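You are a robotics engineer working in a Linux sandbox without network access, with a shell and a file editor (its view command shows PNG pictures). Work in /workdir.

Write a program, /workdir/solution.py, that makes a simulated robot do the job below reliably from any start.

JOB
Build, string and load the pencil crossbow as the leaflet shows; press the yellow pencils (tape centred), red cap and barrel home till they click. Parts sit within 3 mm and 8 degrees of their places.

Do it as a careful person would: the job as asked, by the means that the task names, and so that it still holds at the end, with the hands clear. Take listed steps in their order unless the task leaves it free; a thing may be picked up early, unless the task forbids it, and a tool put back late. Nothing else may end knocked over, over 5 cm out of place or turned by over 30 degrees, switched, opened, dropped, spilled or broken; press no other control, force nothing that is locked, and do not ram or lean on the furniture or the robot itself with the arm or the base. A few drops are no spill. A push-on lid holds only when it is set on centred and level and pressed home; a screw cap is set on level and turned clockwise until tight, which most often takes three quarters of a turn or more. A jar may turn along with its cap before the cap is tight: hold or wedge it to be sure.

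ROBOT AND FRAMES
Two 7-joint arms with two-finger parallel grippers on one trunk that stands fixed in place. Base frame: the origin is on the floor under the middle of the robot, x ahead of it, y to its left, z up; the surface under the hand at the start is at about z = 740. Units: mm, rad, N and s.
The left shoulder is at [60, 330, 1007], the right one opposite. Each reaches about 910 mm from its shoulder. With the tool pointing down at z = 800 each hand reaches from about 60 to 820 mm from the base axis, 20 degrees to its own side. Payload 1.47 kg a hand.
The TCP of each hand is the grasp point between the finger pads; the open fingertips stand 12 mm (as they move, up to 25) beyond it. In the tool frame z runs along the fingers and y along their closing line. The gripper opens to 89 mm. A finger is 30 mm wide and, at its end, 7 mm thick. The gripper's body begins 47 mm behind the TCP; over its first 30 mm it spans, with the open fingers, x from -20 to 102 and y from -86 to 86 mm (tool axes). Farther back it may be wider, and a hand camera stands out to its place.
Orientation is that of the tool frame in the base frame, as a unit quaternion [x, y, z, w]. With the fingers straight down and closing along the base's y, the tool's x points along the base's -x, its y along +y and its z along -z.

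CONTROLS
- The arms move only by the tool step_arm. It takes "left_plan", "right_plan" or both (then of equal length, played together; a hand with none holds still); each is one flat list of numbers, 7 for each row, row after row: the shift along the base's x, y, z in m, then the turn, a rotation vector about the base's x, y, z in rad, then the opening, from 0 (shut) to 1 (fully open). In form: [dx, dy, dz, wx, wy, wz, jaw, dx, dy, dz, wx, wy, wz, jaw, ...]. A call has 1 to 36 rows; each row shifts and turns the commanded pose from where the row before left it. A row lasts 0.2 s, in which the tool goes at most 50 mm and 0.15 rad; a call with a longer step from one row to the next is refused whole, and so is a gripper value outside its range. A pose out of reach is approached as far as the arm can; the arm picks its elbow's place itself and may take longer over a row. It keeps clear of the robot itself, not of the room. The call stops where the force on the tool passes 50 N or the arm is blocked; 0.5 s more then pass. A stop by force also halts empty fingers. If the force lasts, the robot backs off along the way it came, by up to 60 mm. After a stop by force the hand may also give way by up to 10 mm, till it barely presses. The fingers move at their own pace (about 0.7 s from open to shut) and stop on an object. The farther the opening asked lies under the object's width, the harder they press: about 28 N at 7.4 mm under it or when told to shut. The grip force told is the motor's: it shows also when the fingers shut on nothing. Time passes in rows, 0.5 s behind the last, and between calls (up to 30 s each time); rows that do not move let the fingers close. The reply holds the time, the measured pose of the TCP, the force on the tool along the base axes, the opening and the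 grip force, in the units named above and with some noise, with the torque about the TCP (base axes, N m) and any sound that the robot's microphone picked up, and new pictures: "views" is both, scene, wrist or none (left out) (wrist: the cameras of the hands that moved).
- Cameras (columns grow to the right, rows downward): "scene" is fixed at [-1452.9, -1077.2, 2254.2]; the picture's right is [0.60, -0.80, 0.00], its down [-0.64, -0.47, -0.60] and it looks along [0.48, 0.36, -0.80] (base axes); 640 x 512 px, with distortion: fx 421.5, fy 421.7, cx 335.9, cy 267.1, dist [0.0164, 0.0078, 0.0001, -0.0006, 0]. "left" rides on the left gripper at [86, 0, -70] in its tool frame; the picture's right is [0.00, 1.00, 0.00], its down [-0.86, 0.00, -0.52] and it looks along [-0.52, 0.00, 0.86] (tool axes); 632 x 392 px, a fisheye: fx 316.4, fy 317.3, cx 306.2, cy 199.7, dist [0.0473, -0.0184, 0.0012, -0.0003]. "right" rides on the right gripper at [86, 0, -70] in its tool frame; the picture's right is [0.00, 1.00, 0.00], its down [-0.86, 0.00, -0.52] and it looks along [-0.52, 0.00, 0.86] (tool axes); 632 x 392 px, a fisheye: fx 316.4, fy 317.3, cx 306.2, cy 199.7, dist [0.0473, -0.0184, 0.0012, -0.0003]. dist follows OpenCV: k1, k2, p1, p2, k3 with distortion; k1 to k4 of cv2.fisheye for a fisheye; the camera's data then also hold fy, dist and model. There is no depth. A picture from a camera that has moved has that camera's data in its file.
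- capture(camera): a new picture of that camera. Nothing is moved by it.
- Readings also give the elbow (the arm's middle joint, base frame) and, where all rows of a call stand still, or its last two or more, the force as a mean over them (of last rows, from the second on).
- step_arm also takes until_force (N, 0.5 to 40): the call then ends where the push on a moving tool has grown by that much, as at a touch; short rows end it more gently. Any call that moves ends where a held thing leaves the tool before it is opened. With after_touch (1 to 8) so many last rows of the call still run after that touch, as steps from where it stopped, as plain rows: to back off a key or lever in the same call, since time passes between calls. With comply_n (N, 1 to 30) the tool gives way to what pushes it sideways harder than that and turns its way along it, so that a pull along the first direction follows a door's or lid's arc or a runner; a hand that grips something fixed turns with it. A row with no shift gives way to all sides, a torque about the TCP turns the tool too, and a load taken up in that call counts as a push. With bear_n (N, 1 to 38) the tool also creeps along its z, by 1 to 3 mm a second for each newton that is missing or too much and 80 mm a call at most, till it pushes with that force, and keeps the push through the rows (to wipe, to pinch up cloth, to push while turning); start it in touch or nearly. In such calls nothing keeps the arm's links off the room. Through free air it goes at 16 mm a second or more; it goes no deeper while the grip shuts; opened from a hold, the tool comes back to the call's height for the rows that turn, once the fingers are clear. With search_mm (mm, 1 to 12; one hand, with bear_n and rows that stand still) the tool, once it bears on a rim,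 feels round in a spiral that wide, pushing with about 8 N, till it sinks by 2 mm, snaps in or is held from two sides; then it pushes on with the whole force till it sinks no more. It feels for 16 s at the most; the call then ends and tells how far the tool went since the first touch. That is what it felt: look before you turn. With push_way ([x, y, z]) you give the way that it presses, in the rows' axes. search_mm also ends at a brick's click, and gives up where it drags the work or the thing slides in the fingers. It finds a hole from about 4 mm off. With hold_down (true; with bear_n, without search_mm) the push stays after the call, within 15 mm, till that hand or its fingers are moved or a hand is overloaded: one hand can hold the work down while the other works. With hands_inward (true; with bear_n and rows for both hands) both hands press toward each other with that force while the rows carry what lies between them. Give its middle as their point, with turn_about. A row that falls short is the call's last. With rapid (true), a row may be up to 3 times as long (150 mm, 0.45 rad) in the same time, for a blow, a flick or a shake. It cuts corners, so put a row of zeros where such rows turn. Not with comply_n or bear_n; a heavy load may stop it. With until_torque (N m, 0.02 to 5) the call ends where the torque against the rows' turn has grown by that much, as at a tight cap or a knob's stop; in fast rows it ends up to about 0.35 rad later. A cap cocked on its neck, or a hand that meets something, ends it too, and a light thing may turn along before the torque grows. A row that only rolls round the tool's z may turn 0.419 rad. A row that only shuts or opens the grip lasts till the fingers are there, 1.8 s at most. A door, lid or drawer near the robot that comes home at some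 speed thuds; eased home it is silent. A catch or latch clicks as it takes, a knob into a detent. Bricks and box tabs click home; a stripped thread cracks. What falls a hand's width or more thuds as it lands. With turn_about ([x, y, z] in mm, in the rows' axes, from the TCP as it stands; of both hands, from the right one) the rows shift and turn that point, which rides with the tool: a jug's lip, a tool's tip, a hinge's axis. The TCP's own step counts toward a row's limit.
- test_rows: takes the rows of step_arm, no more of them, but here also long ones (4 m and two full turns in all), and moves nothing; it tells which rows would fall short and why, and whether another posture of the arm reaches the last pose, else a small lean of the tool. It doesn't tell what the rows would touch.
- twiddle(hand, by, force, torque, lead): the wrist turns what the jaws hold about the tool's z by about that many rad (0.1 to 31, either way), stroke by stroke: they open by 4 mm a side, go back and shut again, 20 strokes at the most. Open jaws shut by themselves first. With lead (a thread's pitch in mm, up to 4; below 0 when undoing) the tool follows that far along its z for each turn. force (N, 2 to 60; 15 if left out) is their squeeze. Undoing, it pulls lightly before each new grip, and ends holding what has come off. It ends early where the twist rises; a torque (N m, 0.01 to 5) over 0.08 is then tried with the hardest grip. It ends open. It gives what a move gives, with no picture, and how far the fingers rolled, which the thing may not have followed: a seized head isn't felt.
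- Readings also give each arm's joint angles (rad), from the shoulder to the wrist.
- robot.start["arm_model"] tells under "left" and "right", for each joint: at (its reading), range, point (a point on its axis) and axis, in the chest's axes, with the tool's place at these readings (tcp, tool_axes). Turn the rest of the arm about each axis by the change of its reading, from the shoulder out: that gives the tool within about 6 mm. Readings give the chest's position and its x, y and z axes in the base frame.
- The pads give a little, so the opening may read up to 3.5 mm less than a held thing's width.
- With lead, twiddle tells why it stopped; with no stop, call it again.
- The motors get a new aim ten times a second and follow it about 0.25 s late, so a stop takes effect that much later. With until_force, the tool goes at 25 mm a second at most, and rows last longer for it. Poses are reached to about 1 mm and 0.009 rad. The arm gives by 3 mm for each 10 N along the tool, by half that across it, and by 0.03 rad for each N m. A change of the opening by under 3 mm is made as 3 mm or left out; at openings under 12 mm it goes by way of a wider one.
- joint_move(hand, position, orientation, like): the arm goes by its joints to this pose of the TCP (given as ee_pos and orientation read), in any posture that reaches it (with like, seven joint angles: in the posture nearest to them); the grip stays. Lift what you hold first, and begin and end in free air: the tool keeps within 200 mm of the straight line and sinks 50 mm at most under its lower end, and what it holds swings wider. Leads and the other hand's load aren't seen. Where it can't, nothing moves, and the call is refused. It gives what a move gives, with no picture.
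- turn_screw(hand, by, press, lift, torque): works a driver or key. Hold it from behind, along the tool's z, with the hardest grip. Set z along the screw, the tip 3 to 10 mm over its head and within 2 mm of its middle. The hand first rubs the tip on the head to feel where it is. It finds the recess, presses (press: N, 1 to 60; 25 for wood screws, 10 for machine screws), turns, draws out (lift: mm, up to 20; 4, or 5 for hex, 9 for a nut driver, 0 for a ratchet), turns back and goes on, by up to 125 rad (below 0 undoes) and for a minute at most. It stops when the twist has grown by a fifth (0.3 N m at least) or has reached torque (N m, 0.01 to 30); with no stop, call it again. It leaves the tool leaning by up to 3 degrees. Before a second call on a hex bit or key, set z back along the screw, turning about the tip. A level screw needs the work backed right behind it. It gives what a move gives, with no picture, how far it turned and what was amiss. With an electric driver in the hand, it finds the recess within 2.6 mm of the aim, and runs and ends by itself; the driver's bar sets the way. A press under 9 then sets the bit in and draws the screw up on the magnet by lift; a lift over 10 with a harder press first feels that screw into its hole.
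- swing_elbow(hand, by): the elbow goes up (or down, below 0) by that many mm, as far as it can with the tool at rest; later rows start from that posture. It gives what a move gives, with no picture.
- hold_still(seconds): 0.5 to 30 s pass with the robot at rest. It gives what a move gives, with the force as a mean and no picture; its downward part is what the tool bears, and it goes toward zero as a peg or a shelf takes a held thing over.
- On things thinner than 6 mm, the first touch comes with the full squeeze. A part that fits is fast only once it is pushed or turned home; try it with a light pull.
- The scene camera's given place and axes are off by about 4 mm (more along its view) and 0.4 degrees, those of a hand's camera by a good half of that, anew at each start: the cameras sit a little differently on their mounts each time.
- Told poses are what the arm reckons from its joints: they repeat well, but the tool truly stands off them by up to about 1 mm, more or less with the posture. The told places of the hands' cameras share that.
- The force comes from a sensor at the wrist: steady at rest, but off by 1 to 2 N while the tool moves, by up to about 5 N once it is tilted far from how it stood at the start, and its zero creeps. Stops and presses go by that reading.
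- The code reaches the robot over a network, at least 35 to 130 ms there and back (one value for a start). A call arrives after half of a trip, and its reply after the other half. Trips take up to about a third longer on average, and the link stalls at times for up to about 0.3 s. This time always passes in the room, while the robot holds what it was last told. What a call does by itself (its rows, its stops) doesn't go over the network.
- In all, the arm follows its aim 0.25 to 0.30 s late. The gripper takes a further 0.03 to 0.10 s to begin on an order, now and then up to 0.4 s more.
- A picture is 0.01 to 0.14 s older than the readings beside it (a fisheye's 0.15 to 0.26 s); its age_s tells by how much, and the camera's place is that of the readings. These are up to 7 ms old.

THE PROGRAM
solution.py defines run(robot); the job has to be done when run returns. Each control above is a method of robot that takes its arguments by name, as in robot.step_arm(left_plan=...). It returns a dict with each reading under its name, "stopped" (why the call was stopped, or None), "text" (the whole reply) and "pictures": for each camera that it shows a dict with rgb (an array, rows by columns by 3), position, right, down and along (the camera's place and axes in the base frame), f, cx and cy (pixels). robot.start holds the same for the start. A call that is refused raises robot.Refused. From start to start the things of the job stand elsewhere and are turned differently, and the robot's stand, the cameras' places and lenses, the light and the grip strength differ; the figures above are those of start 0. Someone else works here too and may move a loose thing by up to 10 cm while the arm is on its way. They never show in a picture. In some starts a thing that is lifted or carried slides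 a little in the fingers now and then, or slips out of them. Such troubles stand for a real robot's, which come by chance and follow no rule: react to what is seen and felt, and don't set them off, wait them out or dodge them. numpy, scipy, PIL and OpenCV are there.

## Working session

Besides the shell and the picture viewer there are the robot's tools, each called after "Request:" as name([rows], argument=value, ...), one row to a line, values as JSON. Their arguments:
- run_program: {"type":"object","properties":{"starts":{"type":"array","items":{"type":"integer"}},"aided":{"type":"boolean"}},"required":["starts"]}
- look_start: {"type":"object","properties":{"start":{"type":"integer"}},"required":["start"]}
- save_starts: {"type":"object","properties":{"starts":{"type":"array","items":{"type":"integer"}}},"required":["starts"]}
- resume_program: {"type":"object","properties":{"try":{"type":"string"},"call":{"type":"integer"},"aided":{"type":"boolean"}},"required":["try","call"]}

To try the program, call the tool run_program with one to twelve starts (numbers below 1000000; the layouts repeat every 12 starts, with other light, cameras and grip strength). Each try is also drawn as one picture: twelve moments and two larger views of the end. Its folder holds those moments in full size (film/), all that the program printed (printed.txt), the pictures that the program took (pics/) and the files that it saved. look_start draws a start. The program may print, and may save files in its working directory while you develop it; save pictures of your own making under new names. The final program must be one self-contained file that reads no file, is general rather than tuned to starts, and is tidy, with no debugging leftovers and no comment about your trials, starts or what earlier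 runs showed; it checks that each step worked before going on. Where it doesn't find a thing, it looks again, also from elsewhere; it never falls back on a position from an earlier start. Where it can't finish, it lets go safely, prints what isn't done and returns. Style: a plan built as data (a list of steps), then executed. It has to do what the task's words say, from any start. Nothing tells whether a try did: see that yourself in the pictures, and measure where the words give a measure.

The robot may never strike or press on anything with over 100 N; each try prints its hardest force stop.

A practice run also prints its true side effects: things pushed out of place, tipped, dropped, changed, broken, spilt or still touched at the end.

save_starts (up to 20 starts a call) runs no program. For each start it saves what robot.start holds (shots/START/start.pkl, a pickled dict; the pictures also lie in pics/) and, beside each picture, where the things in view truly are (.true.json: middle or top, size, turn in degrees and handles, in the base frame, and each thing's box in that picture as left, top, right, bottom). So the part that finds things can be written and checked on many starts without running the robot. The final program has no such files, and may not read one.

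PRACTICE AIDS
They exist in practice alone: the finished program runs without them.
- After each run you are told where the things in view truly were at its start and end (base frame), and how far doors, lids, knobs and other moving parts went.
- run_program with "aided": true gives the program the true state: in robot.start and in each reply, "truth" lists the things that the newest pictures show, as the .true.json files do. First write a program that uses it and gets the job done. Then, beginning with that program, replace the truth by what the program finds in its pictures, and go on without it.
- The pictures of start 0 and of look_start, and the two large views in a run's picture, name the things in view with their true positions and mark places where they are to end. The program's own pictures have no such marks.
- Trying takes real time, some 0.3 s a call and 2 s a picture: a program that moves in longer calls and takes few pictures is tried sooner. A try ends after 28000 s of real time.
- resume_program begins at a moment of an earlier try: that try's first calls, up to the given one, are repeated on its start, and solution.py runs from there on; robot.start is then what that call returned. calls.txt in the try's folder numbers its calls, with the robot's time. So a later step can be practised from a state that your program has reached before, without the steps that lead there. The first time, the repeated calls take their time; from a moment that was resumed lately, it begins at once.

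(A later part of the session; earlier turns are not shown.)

```bash
cd /workdir && cat src/g_grasp.py
```

```text
# ---------------------------------------------------------------- choosing a grip

# Pairs of faces to grip by: their middle, the axis across them, their distance and their half sizes.
# A part is built in only by the pairs that close along its y.
FACES = {
    "saddle": [((0, 0, 9.75), 1, 28, (14, 0, 9.75))],
    "cap": [((0, 0, 4.6), 1, 34.2, (17.1, 0, 4.6)), ((19.05, 0, 7.55), 0, 72.3, (0, 7.4, 3))],
    "band": [((0, 0, 0), 1, 21.8, (7.1, 0, 6.1)), ((0, 0, 0), 0, 14.2, (0, 10.9, 6.1))],
    "peg": [((0, 0, 0), 1, 21.7, (12.8, 0, 6.1)), ((-8.25, 0, 12.25), 0, 71.9, (0, 4.65, 8.5))],
    "tip": [((0, 0, 0), 1, 23, (11.5, 0, 6.7)), ((0, 0, 0), 0, 23, (0, 11.5, 6.7)), ((5, 0, 0), 2, 13.4, (6, 11.5, 0))],
    "yellow": [((x, 0, 0), 1, 8, (12, 0, 1.5)) for x in (-72, 72, -75, 75, -58, 58, 0)],
    "green": [((x, 0, 0), 1, 8, (12, 0, 1.5)) for x in (15, 8, 22, -50, -72)],
    "barrel": [((x, 0, 0), 1, 8, (12, 0, 1.5)) for x in (0, 3, 25)],
    "dart": [((-19, 0, 0), 1, 3, (12, 0, 1))],
}
MOST_LEAN = 62
APPROACH = 35.0
RELEASE = 6.0

Grip = collections.namedtuple("Grip", "tool width cost")
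# The poses that a part has to be held in, the last being where it is let go, from at most `drop` above it.
Seat = collections.namedtuple("Seat", "poses hands drop cost")
Choice = collections.namedtuple("Choice", "cost arm part T grip opening seat drop")


@functools.lru_cache(None)
def grips(kind, final):
    """Tool poses in a part's frame. They cost more the less of the faces the pads cover."""
    found = []
    depths = (5, 4, 3, 2.3) if kind in RODS else (7, 5.5, 4, 2.5, 1, -0.5, -2, -4)
    sides = (0,) if kind in RODS + ("saddle",) else (0, 3, -3, 6, -6, 10, -10)
    for rank, (centre, axis, width, half) in enumerate(FACES[kind]):
        if final and axis != 1:
            continue
        y, end = np.eye(3)[axis], fingertip(width)
        face = centre + np.unique(grid(1, 1, 1, step=0.25) * half, axis=0)
        for sign, pitch in itertools.product((1, -1), np.arange(0, 360, 7.5)):
            z = apply(turn(y, pitch), EX if axis == 2 else -EZ)
            base = pose(np.c_[np.cross(sign * y, z), sign * y, z], centre)
            local = apply(inverse(base), face)
            for depth, side in itertools.product(depths, sides):
                covered = np.mean((np.abs(local[:, 0] - side) < 14.2) & (local[:, 2] < depth - 1.2))
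                if covered > 0.3:
                    cost = 2.5 * (1 - covered) + 0.04 * abs(side) + 0.1 * rank + 0.1 * (5 - depth) * (kind in RODS)
                    found.append(Grip(base @ shift(side, 0, depth - end), width, cost))
    return found


def release_opening(width):
    return max(width + RELEASE, 14.0)


def effort(hand, tools, drop=0.0):
    """How awkward each of many tool poses is for a hand, and how far its last joint is turned in them."""
    lean = np.degrees(np.arccos(np.clip(-tools[:, 2, 2], -1, 1)))
    wrist = tools[:, :3, 3] - WRIST * tools[:, :3, 2] - SHOULDER[hand]
    stretch, roll = np.linalg.norm(wrist, axis=1), wrap(heading(tools[:, :3, 0].T) - heading(wrist.T))
    cost = (lean / 25) ** 2 + (np.maximum(stretch - 660, 0) / 55) ** 2 + ramp(np.abs(roll), 145, 165)
    lowest = (tools[:, 2, :3] @ palm(30).corners.T).min(1) + tools[:, 2, 3] + drop
    return np.where((lean > MOST_LEAN) | (stretch > REACH) | (lowest < TABLE), np.inf, cost), roll


def choose(cell, part, seats, options, symmetries=None, usable=lambda seat: True):
    """The best hand and grip with which to take a part and bring it to one of the seats, or None."""
    tools, widths, costs = (np.array(column) for column in zip(*options))
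    poses = [part.T @ S for S in symmetries or SYMMETRIES[part.kind]]
    ranked = []
    for h, hand in enumerate(HANDS):
        for p, T in enumerate(poses):
            taking, roll = effort(hand, T @ tools)
            for failed in cell.spoilt:
                taking += 2 * (np.abs((T @ tools - failed)[:, :3] * [30, 30, 30, 1]).max((1, 2)) < 4)
            index = np.flatnonzero(taking < np.inf)
            for s, seat in enumerate(seats):
                if hand in seat.hands:
                    placing, last_roll = effort(hand, seat.poses[-1] @ tools[index], seat.drop)
                    turning = np.abs(last_roll - roll[index]) / (120 if part.kind == "tip" else 400)
                    total = costs[index] + taking[index] + 1.5 * placing + turning + seat.cost
                    ranked.append(np.c_[total, np.tile([h, p, s], (len(index), 1)), index][total < np.inf])
    ranked = np.vstack(ranked + [np.zeros((0, 5))])

    @functools.lru_cache(None)
    def take(h, p, g):
        """The further cost of the opening and the room at the part, and that opening."""
        arm, T = cell.arms[HANDS[h]], poses[p] @ tools[g]
        best = None
        for extra, play in ((0, 11), (0.3, 7), (0.8, 4.5)):
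            opening = min(max(widths[g] + play, 14), FULL_OPENING)
            room = cell.room(arm, T, opening, 3, alone=True)
            if room > 1 and all(cell.room(arm, T @ shift(z=-back), opening, 3, alone=True) > 1 for back in (12, 24, APPROACH)):
                best = min(best or (np.inf,), (extra + 0.3 * (3 - room), opening))
            if room >= 3:
                break
        if best and cell.room(arm, T, widths[g], 3, without=[part], alone=True) > (2 if part.kind in RODS else 0):
            if all(arm.chain.posture(U) is not None for U in (T, T @ shift(z=-APPROACH))):
                return best
        return None

    @functools.lru_cache(None)
    def put(h, s, g):
        """The further cost of the drop and the room at the seat, and that drop."""
        arm, held = cell.arms[HANDS[h]], [T @ tools[g] for T in seats[s].poses]
        for drop in np.arange(0, seats[s].drop + 0.1):
            room = 3
            for T in held[::-1]:
                room = cell.room(arm, raised(T, drop), release_opening(widths[g]), room, without=[part], alone=True) if room > 0 else room
            if room > (0.3 if drop else 1):
                if all(arm.chain.posture(T) is not None for T in held + [raised(held[0], 30)]):
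                    return 0.25 * drop + 0.3 * (3 - room) * (drop == 0), drop
                break
        return None

    best = None
    for cost, *indices in ranked[np.argsort(ranked[:, 0])]:
        if best and cost > best.cost - 0.05 or put.cache_info().currsize > 2500:
            break
        h, p, s, g = map(int, indices)
        if take(h, p, g) and put(h, s, g):
            cost += take(h, p, g)[0] + put(h, s, g)[0]
            if (best is None or cost < best.cost) and usable(seats[s]):
                best = Choice(cost, cell.arms[HANDS[h]], part, poses[p], options[g], take(h, p, g)[1], seats[s], put(h, s, g)[1])
    log("   choose", part.kind, len(options), len(ranked), take.cache_info().currsize, put.cache_info().currsize, DESCRIBE(best))
    return best


# ---------------------------------------------------------------- taking and letting go

def last_look(cell, arm, part, T):
    """How far sideways a part lies from the pose at which it is about to be gripped."""
    view, screens = arm.look(), cell.bodies([part])
    seen, rod = Part(part.kind, T, (1, 1, 1, 0.003, 0.003, 0.003)), part.kind in RODS
    align(seen, [view], apply(pose(T[:3, :3]), grid(0, 4, 0)) if rod else grid(4, 4, 0), screens, most=None)
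    for _ in range(2):
        fit([seen], [view], (3, 2, 1.5), screens, settle=False)
        ray = seen.middle() - view.eye()
        seen.T = shift(*ray * (T - seen.T)[2, 3] / ray[2]) @ seen.T
    offset = (seen.T - T)[:3, 3]
    log("   last look", rel(T, seen.T), round(seen.score, 2), round(part.score, 2))
    if seen.score < 0.5 * part.score or np.linalg.norm(offset) > 5:
        raise Failure(f"the {part.kind} is not where it was")
    return offset - rod * T[:3, 0] * (offset @ T[:3, 0])


def pick(cell, choice, lift=30):
    """Grips a part, after a last look at it, and lifts it."""
    arm, part, grip = choice.arm, choice.part, choice.grip
    cell.travel(arm, choice.T @ grip.tool @ shift(z=-APPROACH), choice.opening)
    target = shift(*last_look(cell, arm, part, choice.T)) @ choice.T @ grip.tool
    if not arm.move(target @ shift(z=-9), mm=5, until_force=3):
        arm.move(target, mm=1.5, until_force=3, rest=1)
    short = inverse(target) @ arm.tool()
    if short[2, 3] > -2.2:
        arm.settle(target @ shift(z=min(short[2, 3], 0) * bool(arm.rig.reply["stopped"])), 0.35)
        arm.set_jaw(0)
    log("   picked", rel(target, arm.tool()), "opening", arm.opening(), "width", grip.width, "force", arm.force())
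    if arm.jaw or abs(arm.opening() - grip.width) > min(2.5, grip.width / 2):
        cell.spoilt.append(target)
        arm.set_jaw(choice.opening)
        arm.move(target @ shift(z=-APPROACH), mm=10)
        raise Failure(f"the fingers did not get hold of the {part.kind}")
    miss = (inverse(arm.tool()) @ target)[:3, 3]
    arm.load, arm.width = Part(part.kind, shift(miss[0], 0, miss[2]) @ inverse(grip.tool), hand=arm.hand), grip.width
    cell.loose.remove(part)
    if lift:
        start = arm.tool()
        stopped = arm.move(raised(start, 12), mm=3, until_force=6)
        cell.check_load(arm)
        if stopped and arm.tool()[2, 3] < start[2, 3] + 8:
            arm.move(start, mm=3)
            let_go(cell, arm)
            raise Failure(f"the {part.kind} is stuck")
        arm.lift(lift - 12)
        cell.check_load(arm)


def let_go(cell, arm):
    """Opens the fingers a little and draws them up. Gives the part, where it was left."""
    cell.check_load(arm)
    part, arm.load = Part(arm.load.kind, arm.tool() @ arm.load.T), None
    cell.loose.append(part)
    arm.set_jaw(release_opening(arm.width))
    arm.lift(APPROACH)
    return part


def holding(arm, T):
    """The tool pose that puts the load at a pose."""
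    return T @ inverse(arm.load.T)


def sight_load(cell, arm):
    """Finds the jig, and how the load sits in the fingers, in one picture. Gives that view."""
    view, load = arm.look(), arm.load
    if not cell.refit("jig", [view], [load]) and not cell.refit("jig", [view], [load], reach=12):
        raise Failure("the jig is not where it was")
    steady = Part(load.kind, load.T, (0.8, 0.15, 0.25, 0.002, 0.004, 0.002), arm.hand)
    if load.kind not in RODS:
        align(steady, [view], grid(2, 0, 0, step=0.25), most=None)
    fit([steady], [view], (3, 2, 1.5), settle=False)
    pivot, slid = shift(z=fingertip(arm.width) - 5), []
    for pitch in (0, 5, -5, 11, -11, 18, -18, 26, -26):
        slid.append(Part(load.kind, pivot @ turn(EY, pitch) @ inverse(pivot) @ load.T, (3, 0.15, 1.5, 0.002, 0.05, 0.002), arm.hand))
        slid[-1].agreement = align(slid[-1], [view], grid(10, 0, 8) + [0, 0, 3], most=None)
    slid = [fit([part], [view], (4, 3, 2, 1.5), settle=False) for part in sorted(slid, key=lambda part: -part.agreement)[:3]]
    slid = max(slid, key=lambda part: part.score)
    log("   in hand", rel(load.T, steady.T), round(steady.score, 2), "slid", rel(load.T, slid.T), round(slid.score, 2), TRUTH(Part(load.kind, arm.tool() @ steady.T)))
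    best = slid if slid.score > steady.score + 0.15 else steady
    if best.score < 0.9 * LEAST_SCORE["peg" if load.kind in RODS else load.kind]:
        raise Failure(f"the {load.kind} does not sit in the fingers as it should")
    arm.load = best
    return view


def lower(cell, arm, T, below=1.0):
    """Sets the load down gently at a pose, or on whatever it meets before."""
    target = holding(arm, T)
    arm.settle(raised(target, 7))
    arm.move(raised(target, -below), mm=1, until_force=2)
    log("   lowered", rel(T, arm.tool() @ arm.load.T), arm.rig.reply["stopped"] and "touch")
    cell.check_load(arm)


# ---------------------------------------------------------------- the string

RING = np.array([-5.45, 0, 18.8])
STRING = 150.0  # from ring to ring when it is straight but not stretched
HANG = 167.0  # from the ring of a held tip down to the foot of the one that hangs from it


def twin(cell, part):
    return next((other for other in cell.bodies([part]) if other.kind == "tip"), None) if part.kind == "tip" else None


def ring_at(R, point):
    """The pose of a tip whose ring is at a point."""
    return pose(R[:3, :3], point - R[:3, :3] @ RING)


def tethered(anchor, bearing, slope, length):
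    """The pose of an upright tip that faces an anchor along the string, which leaves the anchor at a bearing and a slope."""
    return ring_at(turn(EZ, bearing + 180), anchor + apply(turn(EZ, bearing) @ turn(EY, -slope), [length, 0, 0]))


def sweep(anchor, start, end, slope):
    """Poses that lead a tip round its anchor from one bearing to another, with the string straight and clear of the work."""
    span = wrap(end - start)
    return [tethered(anchor, start + span * share, slope, STRING - 2) for share in np.linspace(0, 1, 2 + int(abs(span) / 25))]


def carry_slowly(cell, arm, poses):
    """Carries the load through poses along straight legs, so that the string is led."""
    path = [holding(arm, T) for T in poses]
    path = [lifted(arm.hand, T, 0) for T in path[:-1]] + path[-1:]
    if not cell.follow(arm, path, mm=14, rad=0.09):
        end = path[-1]
        turned = lifted(arm.hand, pose(end[:3, :3], arm.tool()[:3, 3]), arm.tool()[2, 3] + 25)
        joints = arm.chain.posture(turned)
        if joints is None or not arm.swing(turned, joints) or not cell.follow(arm, [end], mm=14, rad=0.09):
            raise Failure("the string can't be led that way")


def stand_twin(cell, arm, R, place):
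    """Lets the loose tip hang from the held one, which rights it, and stands it on a place."""
    def over(point, z):
        return np.r_[point[:2], z]

    for _ in range(3):
        other, held = twin(cell, arm.load), arm.tool() @ arm.load.T
        ring, high = apply(other.T, RING), TABLE + 95 + HANG
        rising = [over(apply(held, RING), ring[2] + 75), over(ring, ring[2] + 115), over(ring, high)]
        carry_slowly(cell, arm, [ring_at(held, point) for point in rising])
        other.T = shift(*place + [0, 0, 7])
        carry_slowly(cell, arm, [ring_at(R, over(place, high))])
        arm.play(arm.still(10))
        arm.move(holding(arm, ring_at(R, place + [0, 0, HANG - 25])), mm=6, rest=2)
        cell.check_load(arm)
        views = [arm.look()]
        aside = R[:3, :3] @ EY if abs(R[2, 1]) < 0.7 else R[:3, :3] @ EX
        if cell.follow(arm, [holding(arm, ring_at(R, over(place + 45 * aside, place[2] + 105)))], mm=12):
            views.append(arm.look())
        found = cell.make_out(other, views, 45)
        log("   stood", found and (found.middle() - place, round(angle(found.T[:3, 2], EZ)), round(found.score, 2), TRUTH(found)))
        if found:
            other.T = found.T
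            if angle(found.T[:3, 2], EZ) < 20 and abs(found.T[2, 3] - place[2] - 7) < 5:
                return
    raise Failure("the hanging tip did not land upright")


def facing_anchor(part, anchor):
    """Whether a tip stands so that the nearly straight string will leave the fingers on the side of its mouth."""
    string = anchor - apply(part.T, RING)
    return angle(part.T[:3, 0], string * [1, 1, 0]) < 25 and np.linalg.norm(string) > STRING - 25


def turn_by_pin(cell, part, fixed):
    """Turns an upright tip to face the fixed one. Held by its pin, it has the string hanging below the fingers."""
    anchor, side = apply(fixed.T, RING), np.sign(apply(inverse(cell.jig()), fixed.middle())[1])
    start, end = heading(apply(part.T, RING) - anchor), heading(cell.jig()[:3, :3] @ [-1, -0.21 * side, 0])
    T = tethered(anchor, end, 0, STRING - 14)
    T = resting_on("tip", pose(T[:3, :3]), np.r_[apply(T, part.shape.centre)[:2], TABLE + JIG_TOP])
    options = [Grip(shift(RING[0], 0, 14) @ leaning(start - heading(part.T[:3, 0]) + yaw, toward, lean) @ shift(z=-fingertip(6)), 6.2, abs(np.sin(np.radians(yaw))))
               for yaw in range(0, 360, 15) for toward, lean in [(0, 0)] + [(toward, 10) for toward in range(0, 360, 60)]]
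    choice = choose(cell, part, [Seat([T], HANDS, 0, 0)], options)
    if choice is None:
        return restage(cell, part, None)
    pick(cell, choice)
    carry_slowly(cell, choice.arm, sweep(anchor, start, end, 35) + [raised(T, 15)])
    lower(cell, choice.arm, T, 3)
    return let_go(cell, choice.arm)


# ---------------------------------------------------------------- setting a part down to take it anew

def free_places(cell, part):
    """Places with room around them, the best first: on the tray, or on the jig for a tip that is tied to it."""
    other = twin(cell, part)
    if other in cell.built.values():
        side = np.sign(apply(inverse(cell.jig()), other.middle())[1])
        return [apply(cell.jig(), [x, 58 * side, 26]) for x in (-85, -60)]
    tray = cell.furniture["tray"]
    places = apply(tray.T, grid(60, 90, 0, step=15) + [0, 0, BOARD])
    things = [apply(b.T, b.shape.skin) for b in cell.loose if b not in (part, other)]
    things = np.vstack(things + [apply(tray.T, np.vstack(tray.shape.pieces[1:]))])
    room = np.linalg.norm(places[:, None, :2] - things[:, :2], axis=2).min(1)
    worth = np.minimum(room, 80) - 0.1 * np.linalg.norm(places[:, None, :2] - [s[:2] for s in SHOULDER.values()], axis=2).max(1)
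    chosen = []
    for place in places[np.argsort(-worth)]:
        if all(np.linalg.norm(place - earlier) > 70 for earlier in chosen):
            chosen.append(place)
    return chosen[:2]


def resting_on(kind, R, place):
    """The pose of a part that touches a level top, with its middle over a place."""
    corners = apply(R, SHAPES[kind].corners)
    return shift(*place - np.r_[apply(R, SHAPES[kind].centre)[:2], corners[:, 2].min()]) @ R


def staging_seats(cell, part):
    """Seats from which a part could be taken better: upright, or leaning so little that it falls upright, or at least less far from it."""
    places, tilt = free_places(cell, part), min(angle(part.T[:3, :3] @ S[:3, 2], EZ) for S in SYMMETRIES[part.kind])
    if twin(cell, part) in cell.loose:
        places, stands = places[1:], [(pose(part.T[:3, :3]), 0)]
    else:
        stands = [(np.eye(4), 0)] + [(turn(axis, a), 1 + (a / 14) ** 2) for axis in (EX, EY) for a in (-27, -14, 14, 27) if tilt > 40]
        stands += [(R, 25) for R in resting_attitudes(part.kind) if 40 < angle(R[:3, 2], EZ) < tilt - 30 and part.kind not in RODS]
    seats = []
    for (rank, place), (R, cost), yaw in itertools.product(enumerate(places), stands, range(0, 360, 30)):
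        T = resting_on(part.kind, turn(EZ, yaw) @ R, place)
        if clearance(Part(part.kind, raised(T, 4)), cell.bodies([part, twin(cell, part)]), 3) >= 3:
            seats.append(Seat([T], HANDS, 0, cost + 0.3 * rank))
    return seats


def set_down(cell, arm, T):
    if twin(cell, arm.load) in cell.loose:
        stand_twin(cell, arm, T, free_places(cell, arm.load)[0])
    if arm.load.kind == "tip":
        carry_slowly(cell, arm, [raised(T, 75), raised(T, 20)])
    else:
        cell.travel(arm, holding(arm, raised(T, 20)))
    lower(cell, arm, T, 3)
    return let_go(cell, arm)


def restage(cell, part, seat):
    """Moves a part to where it can be taken for its seat."""
    @functools.lru_cache(None)
    def leads_on(index):
        T = seats[index].poses[0]
        if part.kind == "tip" or seats[index].cost > 20:
            return True
        staged = Part(part.kind, resting_on(part.kind, turn(EZ, heading(T[:3, 0])), np.r_[apply(T, part.shape.centre)[:2], Part(part.kind, T).heights()[0]]))
        cell.loose[cell.loose.index(part)] = staged
        choice = choose(cell, staged, [seat], grips(part.kind, True))
        cell.loose[cell.loose.index(staged)] = part
        return choice is not None and choice.cost < 5

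    seats = staging_seats(cell, part)
    choice = choose(cell, part, seats, grips(part.kind, False), usable=lambda s: leads_on(next(k for k, other in enumerate(seats) if other is s)))
    if choice is None:
        cell.misses += 1
        raise Failure(f"the {part.kind} can't be gripped as it lies")
    pick(cell, choice)
    return set_down(cell, choice.arm, choice.seat.poses[0])


def fetch(cell, part, seat):
    """Takes a loose part with a grip that suits its seat, setting it down on the way if need be."""
    for attempt in range(5):
        other = twin(cell, part)
        if part.kind == "tip" and other is None:
            raise Failure("the other tip was not found")
        if other in cell.loose and not other.convincing():
            other = cell.study(other, cell.handiest(other.middle()))
        tied = other in cell.built.values()
        if tied and not facing_anchor(part, apply(other.T, RING)):
            moved = turn_by_pin(cell, part, other) if angle(part.T[:3, 2], EZ) < 30 else restage(cell, part, seat)
        else:
            choices = [choose(cell, p, [seat], grips(part.kind, True)) for p in (part, other) if p in cell.loose]
            choice = min((c for c in choices if c), key=lambda c: c.cost, default=None)
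            if choice and choice.cost < 6 + 2 * attempt:
                pick(cell, choice)
                return choice
            try:
                moved = restage(cell, part, seat)
            except Failure:
                if other not in cell.loose or part not in cell.loose:
                    raise
                moved = restage(cell, other, seat)
            moved = twin(cell, moved) if twin(cell, moved) in cell.loose else moved
        part = cell.locate(part.kind, seat.hands, moved.middle())
    raise Failure(f"no grip on the {part.kind} suits its seat")
```

```bash
cd /workdir && cat src/e_arm.py src/f_cell.py
```

```text
# ---------------------------------------------------------------- moving the arms

FULL_OPENING = 89.0
SHOULDER = {"left": np.array([60.0, 330.0, 1007.0]), "right": np.array([60.0, -330.0, 1007.0])}
PARK = {"left": shift(300, 440, 1060) @ turn(EZ, 180) @ DOWN, "right": shift(300, -440, 1060) @ turn(EZ, 180) @ DOWN}
WRIST, REACH = 247.0, 730.0


def stance(T):
    """A tool pose as place, lean from the vertical (a rotation vector) and yaw."""
    axis = np.cross(-EZ, T[:3, 2])
    lean = unit(axis) * np.arctan2(np.linalg.norm(axis), -T[2, 2])
    return np.r_[T[:3, 3], lean, heading(-rotation(-lean) @ T[:3, 0])]


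def from_stance(s):
    return pose(rotation(s[3:6]), s[:3]) @ turn(EZ, s[6]) @ DOWN


def leaning(yaw, toward, degrees):
    """A tool orientation whose fingers point some degrees off the vertical, toward a heading."""
    return turn(EZ, toward) @ turn(EY, -degrees) @ turn(EZ, yaw - toward) @ DOWN


def between(stances, mm, rad):
    """Poses along straight legs through the stances, no farther apart than the given steps."""
    poses = []
    for a, b in zip(stances, stances[1:]):
        d = b - a
        turning = np.hypot(np.linalg.norm(d[3:6]), np.radians(d[6]) * (1 + 0.3 * np.linalg.norm(a[3:6] + b[3:6])))
        count = int(np.ceil(max(np.linalg.norm(d[:3]) / mm, turning / rad, 1e-3)))
        poses += [from_stance(a + d * (k + 1) / count) for k in range(count)]
    return poses


class Chain:
    """An arm's joints, for choosing postures with the elbow up and room left in every joint."""

    def __init__(self, start, hand):
        self.hand, model = hand, start["arm_model"][hand]
        chest = pose(np.array(start["chest axes"], float).T, start["chest position"])
        self.at, self.range = np.array(model["at"]), np.array(model["range"])
        self.points, self.axes = apply(chest, model["point"]), unit(np.array(model["axis"]) @ chest[:3, :3].T)
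        self.tool = chest @ pose(Rotation.from_matrix(np.array(model["tool_axes"]).T).as_matrix(), model["tcp"])

    def forward(self, joints):
        """The tool's pose, and the joints' points and axes."""
        T, points, axes = np.eye(4), [], []
        for point, axis, change in zip(self.points, self.axes, joints - self.at):
            points.append(apply(T, point))
            axes.append(T[:3, :3] @ axis)
            R = rotation(axis * change)
            T = T @ pose(R, point - R @ point)
        return T @ self.tool, np.array(points), np.array(axes)

    def links(self, joints):
        """Points along the arm from the elbow to the hand."""
        T, points, _ = self.forward(joints)
        line = [points[3], points[5], apply(T, [0, 0, -WRIST]), points[6]]
        return np.vstack([np.linspace(a, b, 10) for a, b in zip(line, line[1:])])

    def posture(self, target):
        """Elbow-up joint angles for a tool pose, or None where it lies at or beyond the arm's limits."""
        offset = apply(target, [0, 0, -WRIST]) - SHOULDER[self.hand]
        if np.linalg.norm(offset) > REACH:
            return None
        side = -1 if self.hand == "left" else 1
        joints, free = np.array([side * np.radians(heading(offset)), 0.2, 0, 2, 0, 1, 0]), [0, 1, 3, 4, 5, 6]
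        for _ in range(30):
            T, points, axes = self.forward(joints)
            miss = twist_between(T, target) * [1, 1, 1, 300, 300, 300]
            if np.linalg.norm(miss) < 0.5:
                joints[6] = np.radians(wrap(np.degrees(joints[6])))
                spare = np.ptp(self.range, axis=1) / 2 - np.abs(joints - self.range.mean(1))
                return joints if joints[3] > 0.3 and abs(joints[5]) > 0.2 and spare.min() > 0.15 else None
            J = np.hstack([np.cross(axes, T[:3, 3] - points), 300 * axes])[free].T
            step = np.linalg.solve(J.T @ J + 30 * np.eye(6), J.T @ miss)
            joints[free] += step / max(1, np.abs(step).max() / 0.5)
        return None


class Arm:
    """One arm with its gripper and camera. Poses are the tool's true ones, as far as they are known."""

    def __init__(self, rig, hand):
        self.rig, self.hand = rig, hand
        self.mount = Mount(self.reading(), rig.robot.start["pictures"][hand])
        self.chain = Chain(rig.robot.start, hand)
        self.jaw = FULL_OPENING
        self.load, self.width = None, 0.0

    def read(self, name):
        return np.array(self.rig.reply[f"{self.hand}_{name}"], float)

    def reading(self):
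        return pose(Rotation.from_quat(self.read("orientation")).as_matrix(), self.read("ee_pos"))

    def tool(self):
        return self.mount.true_tool(self.reading())

    def opening(self):
        return float(self.read("opening"))

    def force(self):
        return self.read("contact_force")

    def joints(self):
        return self.read("joint angles")

    def bearing(self, point):
        return heading(point - SHOULDER[self.hand])

    def stances(self, targets):
        """The stances from here through the targets, each yaw taken the way that the last joint can go."""
        side = 1 if self.hand == "left" else -1
        path = [stance(self.tool())]
        middle = path[0][6] - self.bearing(path[0][:3]) - side * np.degrees(self.joints()[6])
        for T in targets:
            s = stance(T)
            centre = middle + self.bearing(s[:3])
            short = path[-1][6] + wrap(s[6] - path[-1][6])
            s[6] = short if abs(short - path[-1][6]) < 12 or abs(short - centre) < 180 else centre + wrap(s[6] - centre)
            path.append(s)
        return path

    def row(self, twist):
        return np.r_[twist[:3] / 1000, twist[3:], self.jaw / FULL_OPENING]

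    def rows(self, poses):
        return [self.row(twist_between(a, b)) for a, b in zip([self.tool()] + poses, poses)]

    def still(self, count):
        return [self.row(np.zeros(6))] * count

    def plan(self, rows):
        return {self.hand + "_plan": [float(x) for row in rows for x in row]}

    def reaches(self, targets):
        """Whether the arm can go through all the targets from where it is."""
        rows = self.rows(between(self.stances(targets), 150, 0.45))
        try:
            return "every row is in reach" in self.rig.robot.test_rows(**self.plan(rows[:36]))["text"]
        except self.rig.robot.Refused:
            return False

    def play(self, rows, **options):
        """Sends rows. Gives the reason why they were stopped, if they were."""
        for k in range(0, len(rows), 36):
            self.rig.take(self.rig.robot.step_arm(**self.plan(rows[k:k + 36]), **options))
            if self.rig.reply["stopped"]:
                break
        return self.rig.reply["stopped"]

    def move(self, *targets, mm=45.0, rad=0.135, rest=0, **options):
        return self.play(self.rows(between(self.stances(targets), mm, rad)) + self.still(rest), **options)

    def swing(self, T, joints):
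        """Goes to a pose in free air by the joints. Tells whether it got there."""
        told = self.mount.reading_for(T)
        try:
            self.rig.take(self.rig.robot.joint_move(
                hand=self.hand, position=told[:3, 3].tolist(), like=joints.tolist(),
                orientation=Rotation.from_matrix(told[:3, :3]).as_quat().tolist()))
        except self.rig.robot.Refused as refusal:
            log("   refused", refusal)
            return False
        return self.at(T)

    def at(self, T):
        distance, degrees = apart(self.tool(), T)
        return distance < 6 and degrees < 4

    def settle(self, target, within=0.25):
        """Creeps up to a nearby pose until the readings agree with it."""
        for _ in range(4):
            if max(apart(self.tool(), target)) < within:
                break
            self.move(target, mm=10, rest=1)

    def lift(self, by, **options):
        return self.move(raised(self.tool(), by), mm=15, **options)

    def feel(self):
        self.play(self.still(3))
        return self.force()

    def set_jaw(self, opening):
        if opening != self.jaw:
            self.jaw = opening
            self.play(self.still(2))

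    def look(self):
        picture = self.rig.robot.capture(camera=self.hand)["pictures"][self.hand]
        return View(self.hand, self.mount, picture, self.read("ee_pos"), self.opening())


class Rig:
    """The robot, its last readings and the clicks that it has heard."""

    def __init__(self, robot):
        self.robot, self.reply, self.clicks = robot, robot.start, 0
        self.arms = {hand: Arm(self, hand) for hand in HANDS}

    def take(self, reply):
        self.reply = reply
        self.clicks += any(word in str(reply.get("heard")) for word in ("snap", "click"))

    def other(self, arm):
        return self.arms["left" if arm.hand == "right" else "right"]
# ---------------------------------------------------------------- knowing the table, and getting about over it

# x, y, z and yaw of the hands' views of the whole table
SURVEY = {"left": [(330, 400, 990, 36), (560, 400, 1045, 32), (560, 130, 1045, 2), (330, 130, 990, 0)],
          "right": [(330, -340, 990, -26), (560, -340, 1045, -25), (560, -100, 1045, 0), (330, -80, 990, 0)]}
# Views of one point: turn and lean of the hand, then the point's polar angle, side angle and distance from the camera
CALIBRATION = [(0, 0, 20, 0, 200), (0, 25, 25, 0, 170), (55, 0, 30, 20, 150), (115, 0, 35, -15, 150), (175, 0, 35, 10, 150)]
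CLOSE_UP = [(0, 0, 18, -28, 165), (0, 0, 18, 28, 165), (0, 0, 40, 0, 165)]
ROD_VIEWS = [(0, 0, 24, -22, 195), (0, 0, 24, 22, 195)]
CHECK_VIEWS = [(0, 0, 22, -25, 160), (0, 0, 22, 25, 160)]
SEARCH_ORDER = ("saddle", "cap", "tip", "yellow", "green", "barrel", "dart", "peg", "band")
SLIDING = (5, 5, 0.01, 1e-4, 1e-4, 0.04)


def around(point, reach):
    return point[0] - reach, point[0] + reach, point[1] - reach, point[1] + reach


def lifted(hand, T, z):
    """A tool pose brought up to a height, and in toward the shoulder as far as the arm's reach asks."""
    T = raised(T, max(z - T[2, 3], 0))
    wrist = apply(T, [0, 0, -WRIST]) - SHOULDER[hand]
    excess = np.linalg.norm(wrist[:2]) - np.sqrt(max((REACH - 8) ** 2 - wrist[2] ** 2, 0))
    return shift(*-unit(wrist[:2]) * max(excess, 0)) @ T


class Cell:
    """What is known of the things on the table: the furniture, the loose parts and those that are built in."""

    def __init__(self, robot, kinds):
        self.rig = Rig(robot)
        self.arms = self.rig.arms
        self.kinds = kinds
        self.furniture, self.built, self.loose = {}, {}, []
        self.decoys, self.spoilt = [], []
        self.surveys = self.misses = self.attempt = self.clicks = 0
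        self.holder = None

    def bodies(self, without=()):
        return [b for b in [*self.furniture.values(), *self.built.values(), *self.loose] if b not in without]

    def jig(self):
        return self.furniture["jig"].T

    def move_furniture(self, kind, T):
        log("      moved", kind, rel(self.furniture[kind].T, T))
        for part in self.built.values() if kind == "jig" else ():
            part.T = T @ inverse(self.jig()) @ part.T
        self.furniture[kind].T = T

    # ------------------------------------------------------------ free room

    def room(self, arm, T, opening, limit=12.0, load=None, without=(), alone=False):
        """How far the hand at a pose, with its load, is from all else, up to a limit. Alone, it has no other hand to mind."""
        obstacles, other = self.bodies(without), self.rig.other(arm)
        if not alone:
            obstacles += [Body(shape, other.tool()) for shape in hand_shapes(other.opening())]
        for mover in [Body(shape, T) for shape in hand_shapes(opening)] + ([Body(load.shape, T @ load.T)] if load else []):
            limit = clearance(mover, obstacles, limit)
            if limit < 0:
                break
        return limit

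    def free(self, arm, poses, margin):
        """Whether the hand can go through poses, keeping as much of a margin as it has at their ends."""
        def room(T):
            return self.room(arm, T, arm.opening(), margin, arm.load)

        least = min(room(arm.tool()), max(room(poses[-1]), 1.0)) - 1
        return all(room(T) > least for T in poses)

    # ------------------------------------------------------------ travel

    def follow(self, arm, path, **pace):
        """Goes along straight legs, if they are free and in reach. Tells whether it got to their end."""
        if not self.free(arm, between(arm.stances(path), 12, 0.1), 14) or not arm.reaches(path):
            return False
        arm.move(*path, rest=2, **pace)
        self.check_load(arm)
        return arm.at(path[-1])

    def glide(self, arm, target):
        here = arm.tool()
        near = apart(here, target)[0] < 200
        low = max(here[2, 3], target[2, 3], TABLE + 80)
        paths = [[lifted(arm.hand, here, z), lifted(arm.hand, target, z), target] for z in low + np.array([0, 20, 40, 70, 110])]
        return any(self.follow(arm, path) for path in [[target]] * bool(near) + paths)

    def swing(self, arm, target):
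        for z in TABLE + np.array([140, 210, 290]):
            start, end = lifted(arm.hand, arm.tool(), z), lifted(arm.hand, target, z)
            joints = arm.chain.posture(end)
            if joints is None:
                continue
            if not arm.at(start):
                arm.move(start)
                self.check_load(arm)
            if self.free(arm, [arm.chain.forward(q)[0] for q in np.linspace(arm.joints(), joints, 40)], 25):
                arrived = arm.swing(end, joints)
                self.check_load(arm)
                if arrived:
                    return self.follow(arm, [target])
        return False

    def travel(self, arm, target, opening=None):
        """Takes a hand through free air to a pose: by the joints where it is far, but low down with a load."""
        other = self.rig.other(arm)
        if self.holder is None and target is not PARK[arm.hand]:
            self.park(other)
        if opening is not None and opening < arm.jaw and self.room(arm, arm.tool(), opening) > 3:
            arm.set_jaw(opening)
        distance, degrees = apart(arm.tool(), target)
        ways = [self.glide, self.swing] if arm.load or distance < 250 and degrees < 45 else [self.swing, self.glide]
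        if not any(way(arm, target) for way in ways):
            log("   no direct way", stance(arm.tool()), stance(target))
            if not self.swing(arm, PARK[arm.hand]) or not any(way(arm, target) for way in ways):
                raise Failure(f"the {arm.hand} hand found no way to its aim")
        if opening is not None:
            arm.set_jaw(opening)

    def park(self, arm):
        if not arm.at(PARK[arm.hand]):
            self.travel(arm, PARK[arm.hand])

    def check_load(self, arm):
        """Where the load has left the fingers, notes where to look for it."""
        if arm.load and arm.opening() < 0.5 * arm.width:
            part, arm.load = Part(arm.load.kind, arm.tool() @ arm.load.T), None
            part.T = raised(part.T, TABLE + 15 - part.middle()[2])
            self.loose.append(part)
            raise Failure(f"the {part.kind} slipped out of the fingers")

    # ------------------------------------------------------------ looking

    def viewpoint(self, arm, point, yaw, lean, polar, side, distance):
        """A tool pose that is free and in reach, from which the camera sees a point as nearly as it can the way asked."""
        ray = unit([-np.sin(np.radians(polar)), np.tan(np.radians(side)), np.cos(np.radians(polar))])
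        for farther, more in sorted(itertools.product((0, 20, 45), (0, 10, 20, 30)), key=sum):
            R = leaning(yaw, arm.bearing(point), lean + more)
            T = shift(*point - apply(R, arm.mount.place()[:3, 3] + (distance + farther) * ray)) @ R
            if self.room(arm, T, FULL_OPENING, 16) > 15 and arm.chain.posture(T) is not None:
                return T
        return None

    def inspect(self, arm, point, wishes, yaws=None):
        """Pictures of a point. After a miss they are taken from another side."""
        if self.holder is None:
            self.park(self.rig.other(arm))
        side = 1 if arm.hand == "left" else -1
        if yaws is None:
            yaws = [arm.bearing(point) + 180 + a for a in np.roll([0, 110, -110, 55, -55, 150, -150], -self.misses)]
            if np.linalg.norm(arm.tool()[:3, 3] - point) < 150 and self.misses % 2 == 0:
                yaws.insert(0, stance(arm.tool())[6])
        choices = ([self.viewpoint(arm, point, yaw + side * wish[0], *wish[1:]) for wish in wishes] for yaw in yaws)
        best = []
        for poses in choices:
            best = max(best, [T for T in poses if T is not None], key=len)
            if len(best) == len(wishes):
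                break
        if not best:
            raise Failure("a place can't be seen from anywhere")
        views = []
        for T in best:
            self.travel(arm, T, FULL_OPENING)
            views.append(arm.look())
        return views

    def refit(self, kind, views, screens=(), reach=3):
        """Finds a piece of furniture again near where it was. Tells whether it was there."""
        known = self.furniture[kind]
        body, screens = Part(kind, known.T, SLIDING), self.bodies([known]) + list(screens)
        align(body, views, grid(reach, reach, 0), screens, most=400)
        fit([body], views, (4, 3, 2, 1.5), screens)
        log("      refit", kind, round(body.score, 2), round(body.support))
        if body.score > 0.42 and body.support > 80:
            self.move_furniture(kind, body.T)
            return True
        return False

    def survey(self):
        """Looks over the whole table, and finds the furniture and all parts that aren't built in."""
        views = []
        for hand, places in SURVEY.items():
            for x, y, z, yaw in places:
                self.travel(self.arms[hand], shift(x, y, z) @ turn(EZ, yaw) @ DOWN, FULL_OPENING)
                views.append(self.arms[hand].look())
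            learn_wood(views[-len(places):])
        self.loose = []
        for kind in BOARDS + ("leaflet",):
            if kind not in self.furniture:
                self.furniture[kind] = find_furniture(kind, views, self.bodies())
                log("   furniture", kind, self.furniture[kind].middle(), round(heading(self.furniture[kind].T[:3, 0]), 1), round(self.furniture[kind].score, 2))
            elif kind in BOARDS and not self.refit(kind, views, reach=8):
                self.move_furniture(kind, find_furniture(kind, views, [b for b in self.furniture.values() if b.kind != kind]).T)
        if not self.surveys:
            self.calibrate()
            for kind in BOARDS[1:]:
                self.refit(kind, views)
        self.spot_parts(views)
        self.surveys += 1

    def calibrate(self):
        point, views = apply(self.jig(), [-10, 0, 55]), []
        for hand, side in (("right", -1), ("left", 1)):
            arm = self.arms[hand]
            views += self.inspect(arm, point, CALIBRATION, [arm.bearing(point) + side * a for a in (30, 50, 75)])
        jig = calibrate(Part("jig", self.jig(), ON_TABLE), views)
        log("   calibrated", round(jig.score, 2), [arm.mount.error for arm in self.arms.values()])
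        if not jig.convincing():
            self.furniture = {}
            raise Failure("the jig was not made out")
        self.move_furniture("jig", jig.T)

    def spot_parts(self, views):
        """Looks first where the parts are laid out; later surveys go farther afield and to other heights."""
        for kind in SEARCH_ORDER:
            boards, margins = (("rack",), (0, 0, 0, 0)) if kind in RODS else (BOARDS, (-15, 200, -130, 60))
            corners = np.vstack([apply(self.furniture[board].T, SHAPES[board].corners) for board in boards])
            area = AREA if self.surveys else np.c_[corners.min(0), corners.max(0)][:2].ravel() + margins
            usual = 25 if kind in RODS else 17
            heights = (usual, 5, 33, 45, 57, 69) if self.surveys else (usual,)
            for _ in range(self.kinds.count(kind) - sum(part.kind == kind for part in self.built.values())):
                known = self.bodies() + [d for d in self.decoys if d.kind == kind][-3:]
                spots = sight(kind, views, area, known, heights, {"peg": 5, "barrel": 3}.get(kind, 1))
                part = identify(kind, spots, views, self.bodies(), False)
                self.loose += [part] if part else []

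    def make_out(self, guess, views, reach):
        """The part at or near a guess in close pictures, or None."""
        known, spot = self.bodies([guess]) + [arm.load for arm in self.arms.values() if arm.load], guess.spot()
        spots = sight(guess.kind, views, around(spot[:3, 3], reach), known, range(5, 76, 7))
        if guess.colour in HUES and guess.kind not in RODS:
            spots = [focused(sighted, guess.colour, views) for sighted in spots]
        if guess.colour == "rough" and not (spots and apart(spots[0], spot)[0] < 5):
            spots.append(spot)
        part = identify(guess.kind, spots, views, known, True)
        return fit([part], views, (2, 1.5), known) if part and part.convincing() else None

    def study(self, guess, arm):
        """Takes a close look at a loose part, and at those next to it. Gives the part as it truly lies, or None."""
        for _ in range(3):
            views = self.inspect(arm, guess.middle(), ROD_VIEWS if guess.kind in RODS else CLOSE_UP)
            for kind in BOARDS:
                if gap(guess, self.furniture[kind], 40) < 40:
                    self.refit(kind, views)
            part = self.make_out(guess, views, 18) or self.make_out(guess, views, 140)
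            self.loose.remove(guess)
            if part is None:
                self.decoys.append(guess)
                self.misses += 1
                return None
            self.loose.append(part)
            if np.linalg.norm(part.middle() - guess.middle()) < 30:
                break
            guess = part
        for k, other in enumerate(self.loose):
            if other is not part and gap(part, other, 26) < 26:
                self.loose[k] = self.make_out(other, views, 12) or other
        log("   studied", part.kind, part.middle(), "tilt", round(angle(part.T[:3, 2], EZ), 1), "yaw", round(heading(part.T[:3, 0]), 1), round(part.score, 2), TRUTH(part))
        return part

    def locate(self, kind, hands, near):
        """A loose part of a kind, freshly studied: the one nearest to a point."""
        for _ in range(7):
            guesses = [part for part in self.loose if part.kind == kind]
            if not guesses:
                self.survey()
                continue
            guess = min(guesses, key=lambda part: np.linalg.norm(part.middle() - near))
            part = self.study(guess, self.handiest(guess.middle(), hands))
            if part:
                return part
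        raise Failure(f"no {kind} was found")

    def handiest(self, point, hands=HANDS):
        """The arm that reaches a point best, those named being preferred."""
        return self.arms[min(HANDS, key=lambda h: np.linalg.norm((point - SHOULDER[h])[:2]) - 250 * (h in hands))]
```

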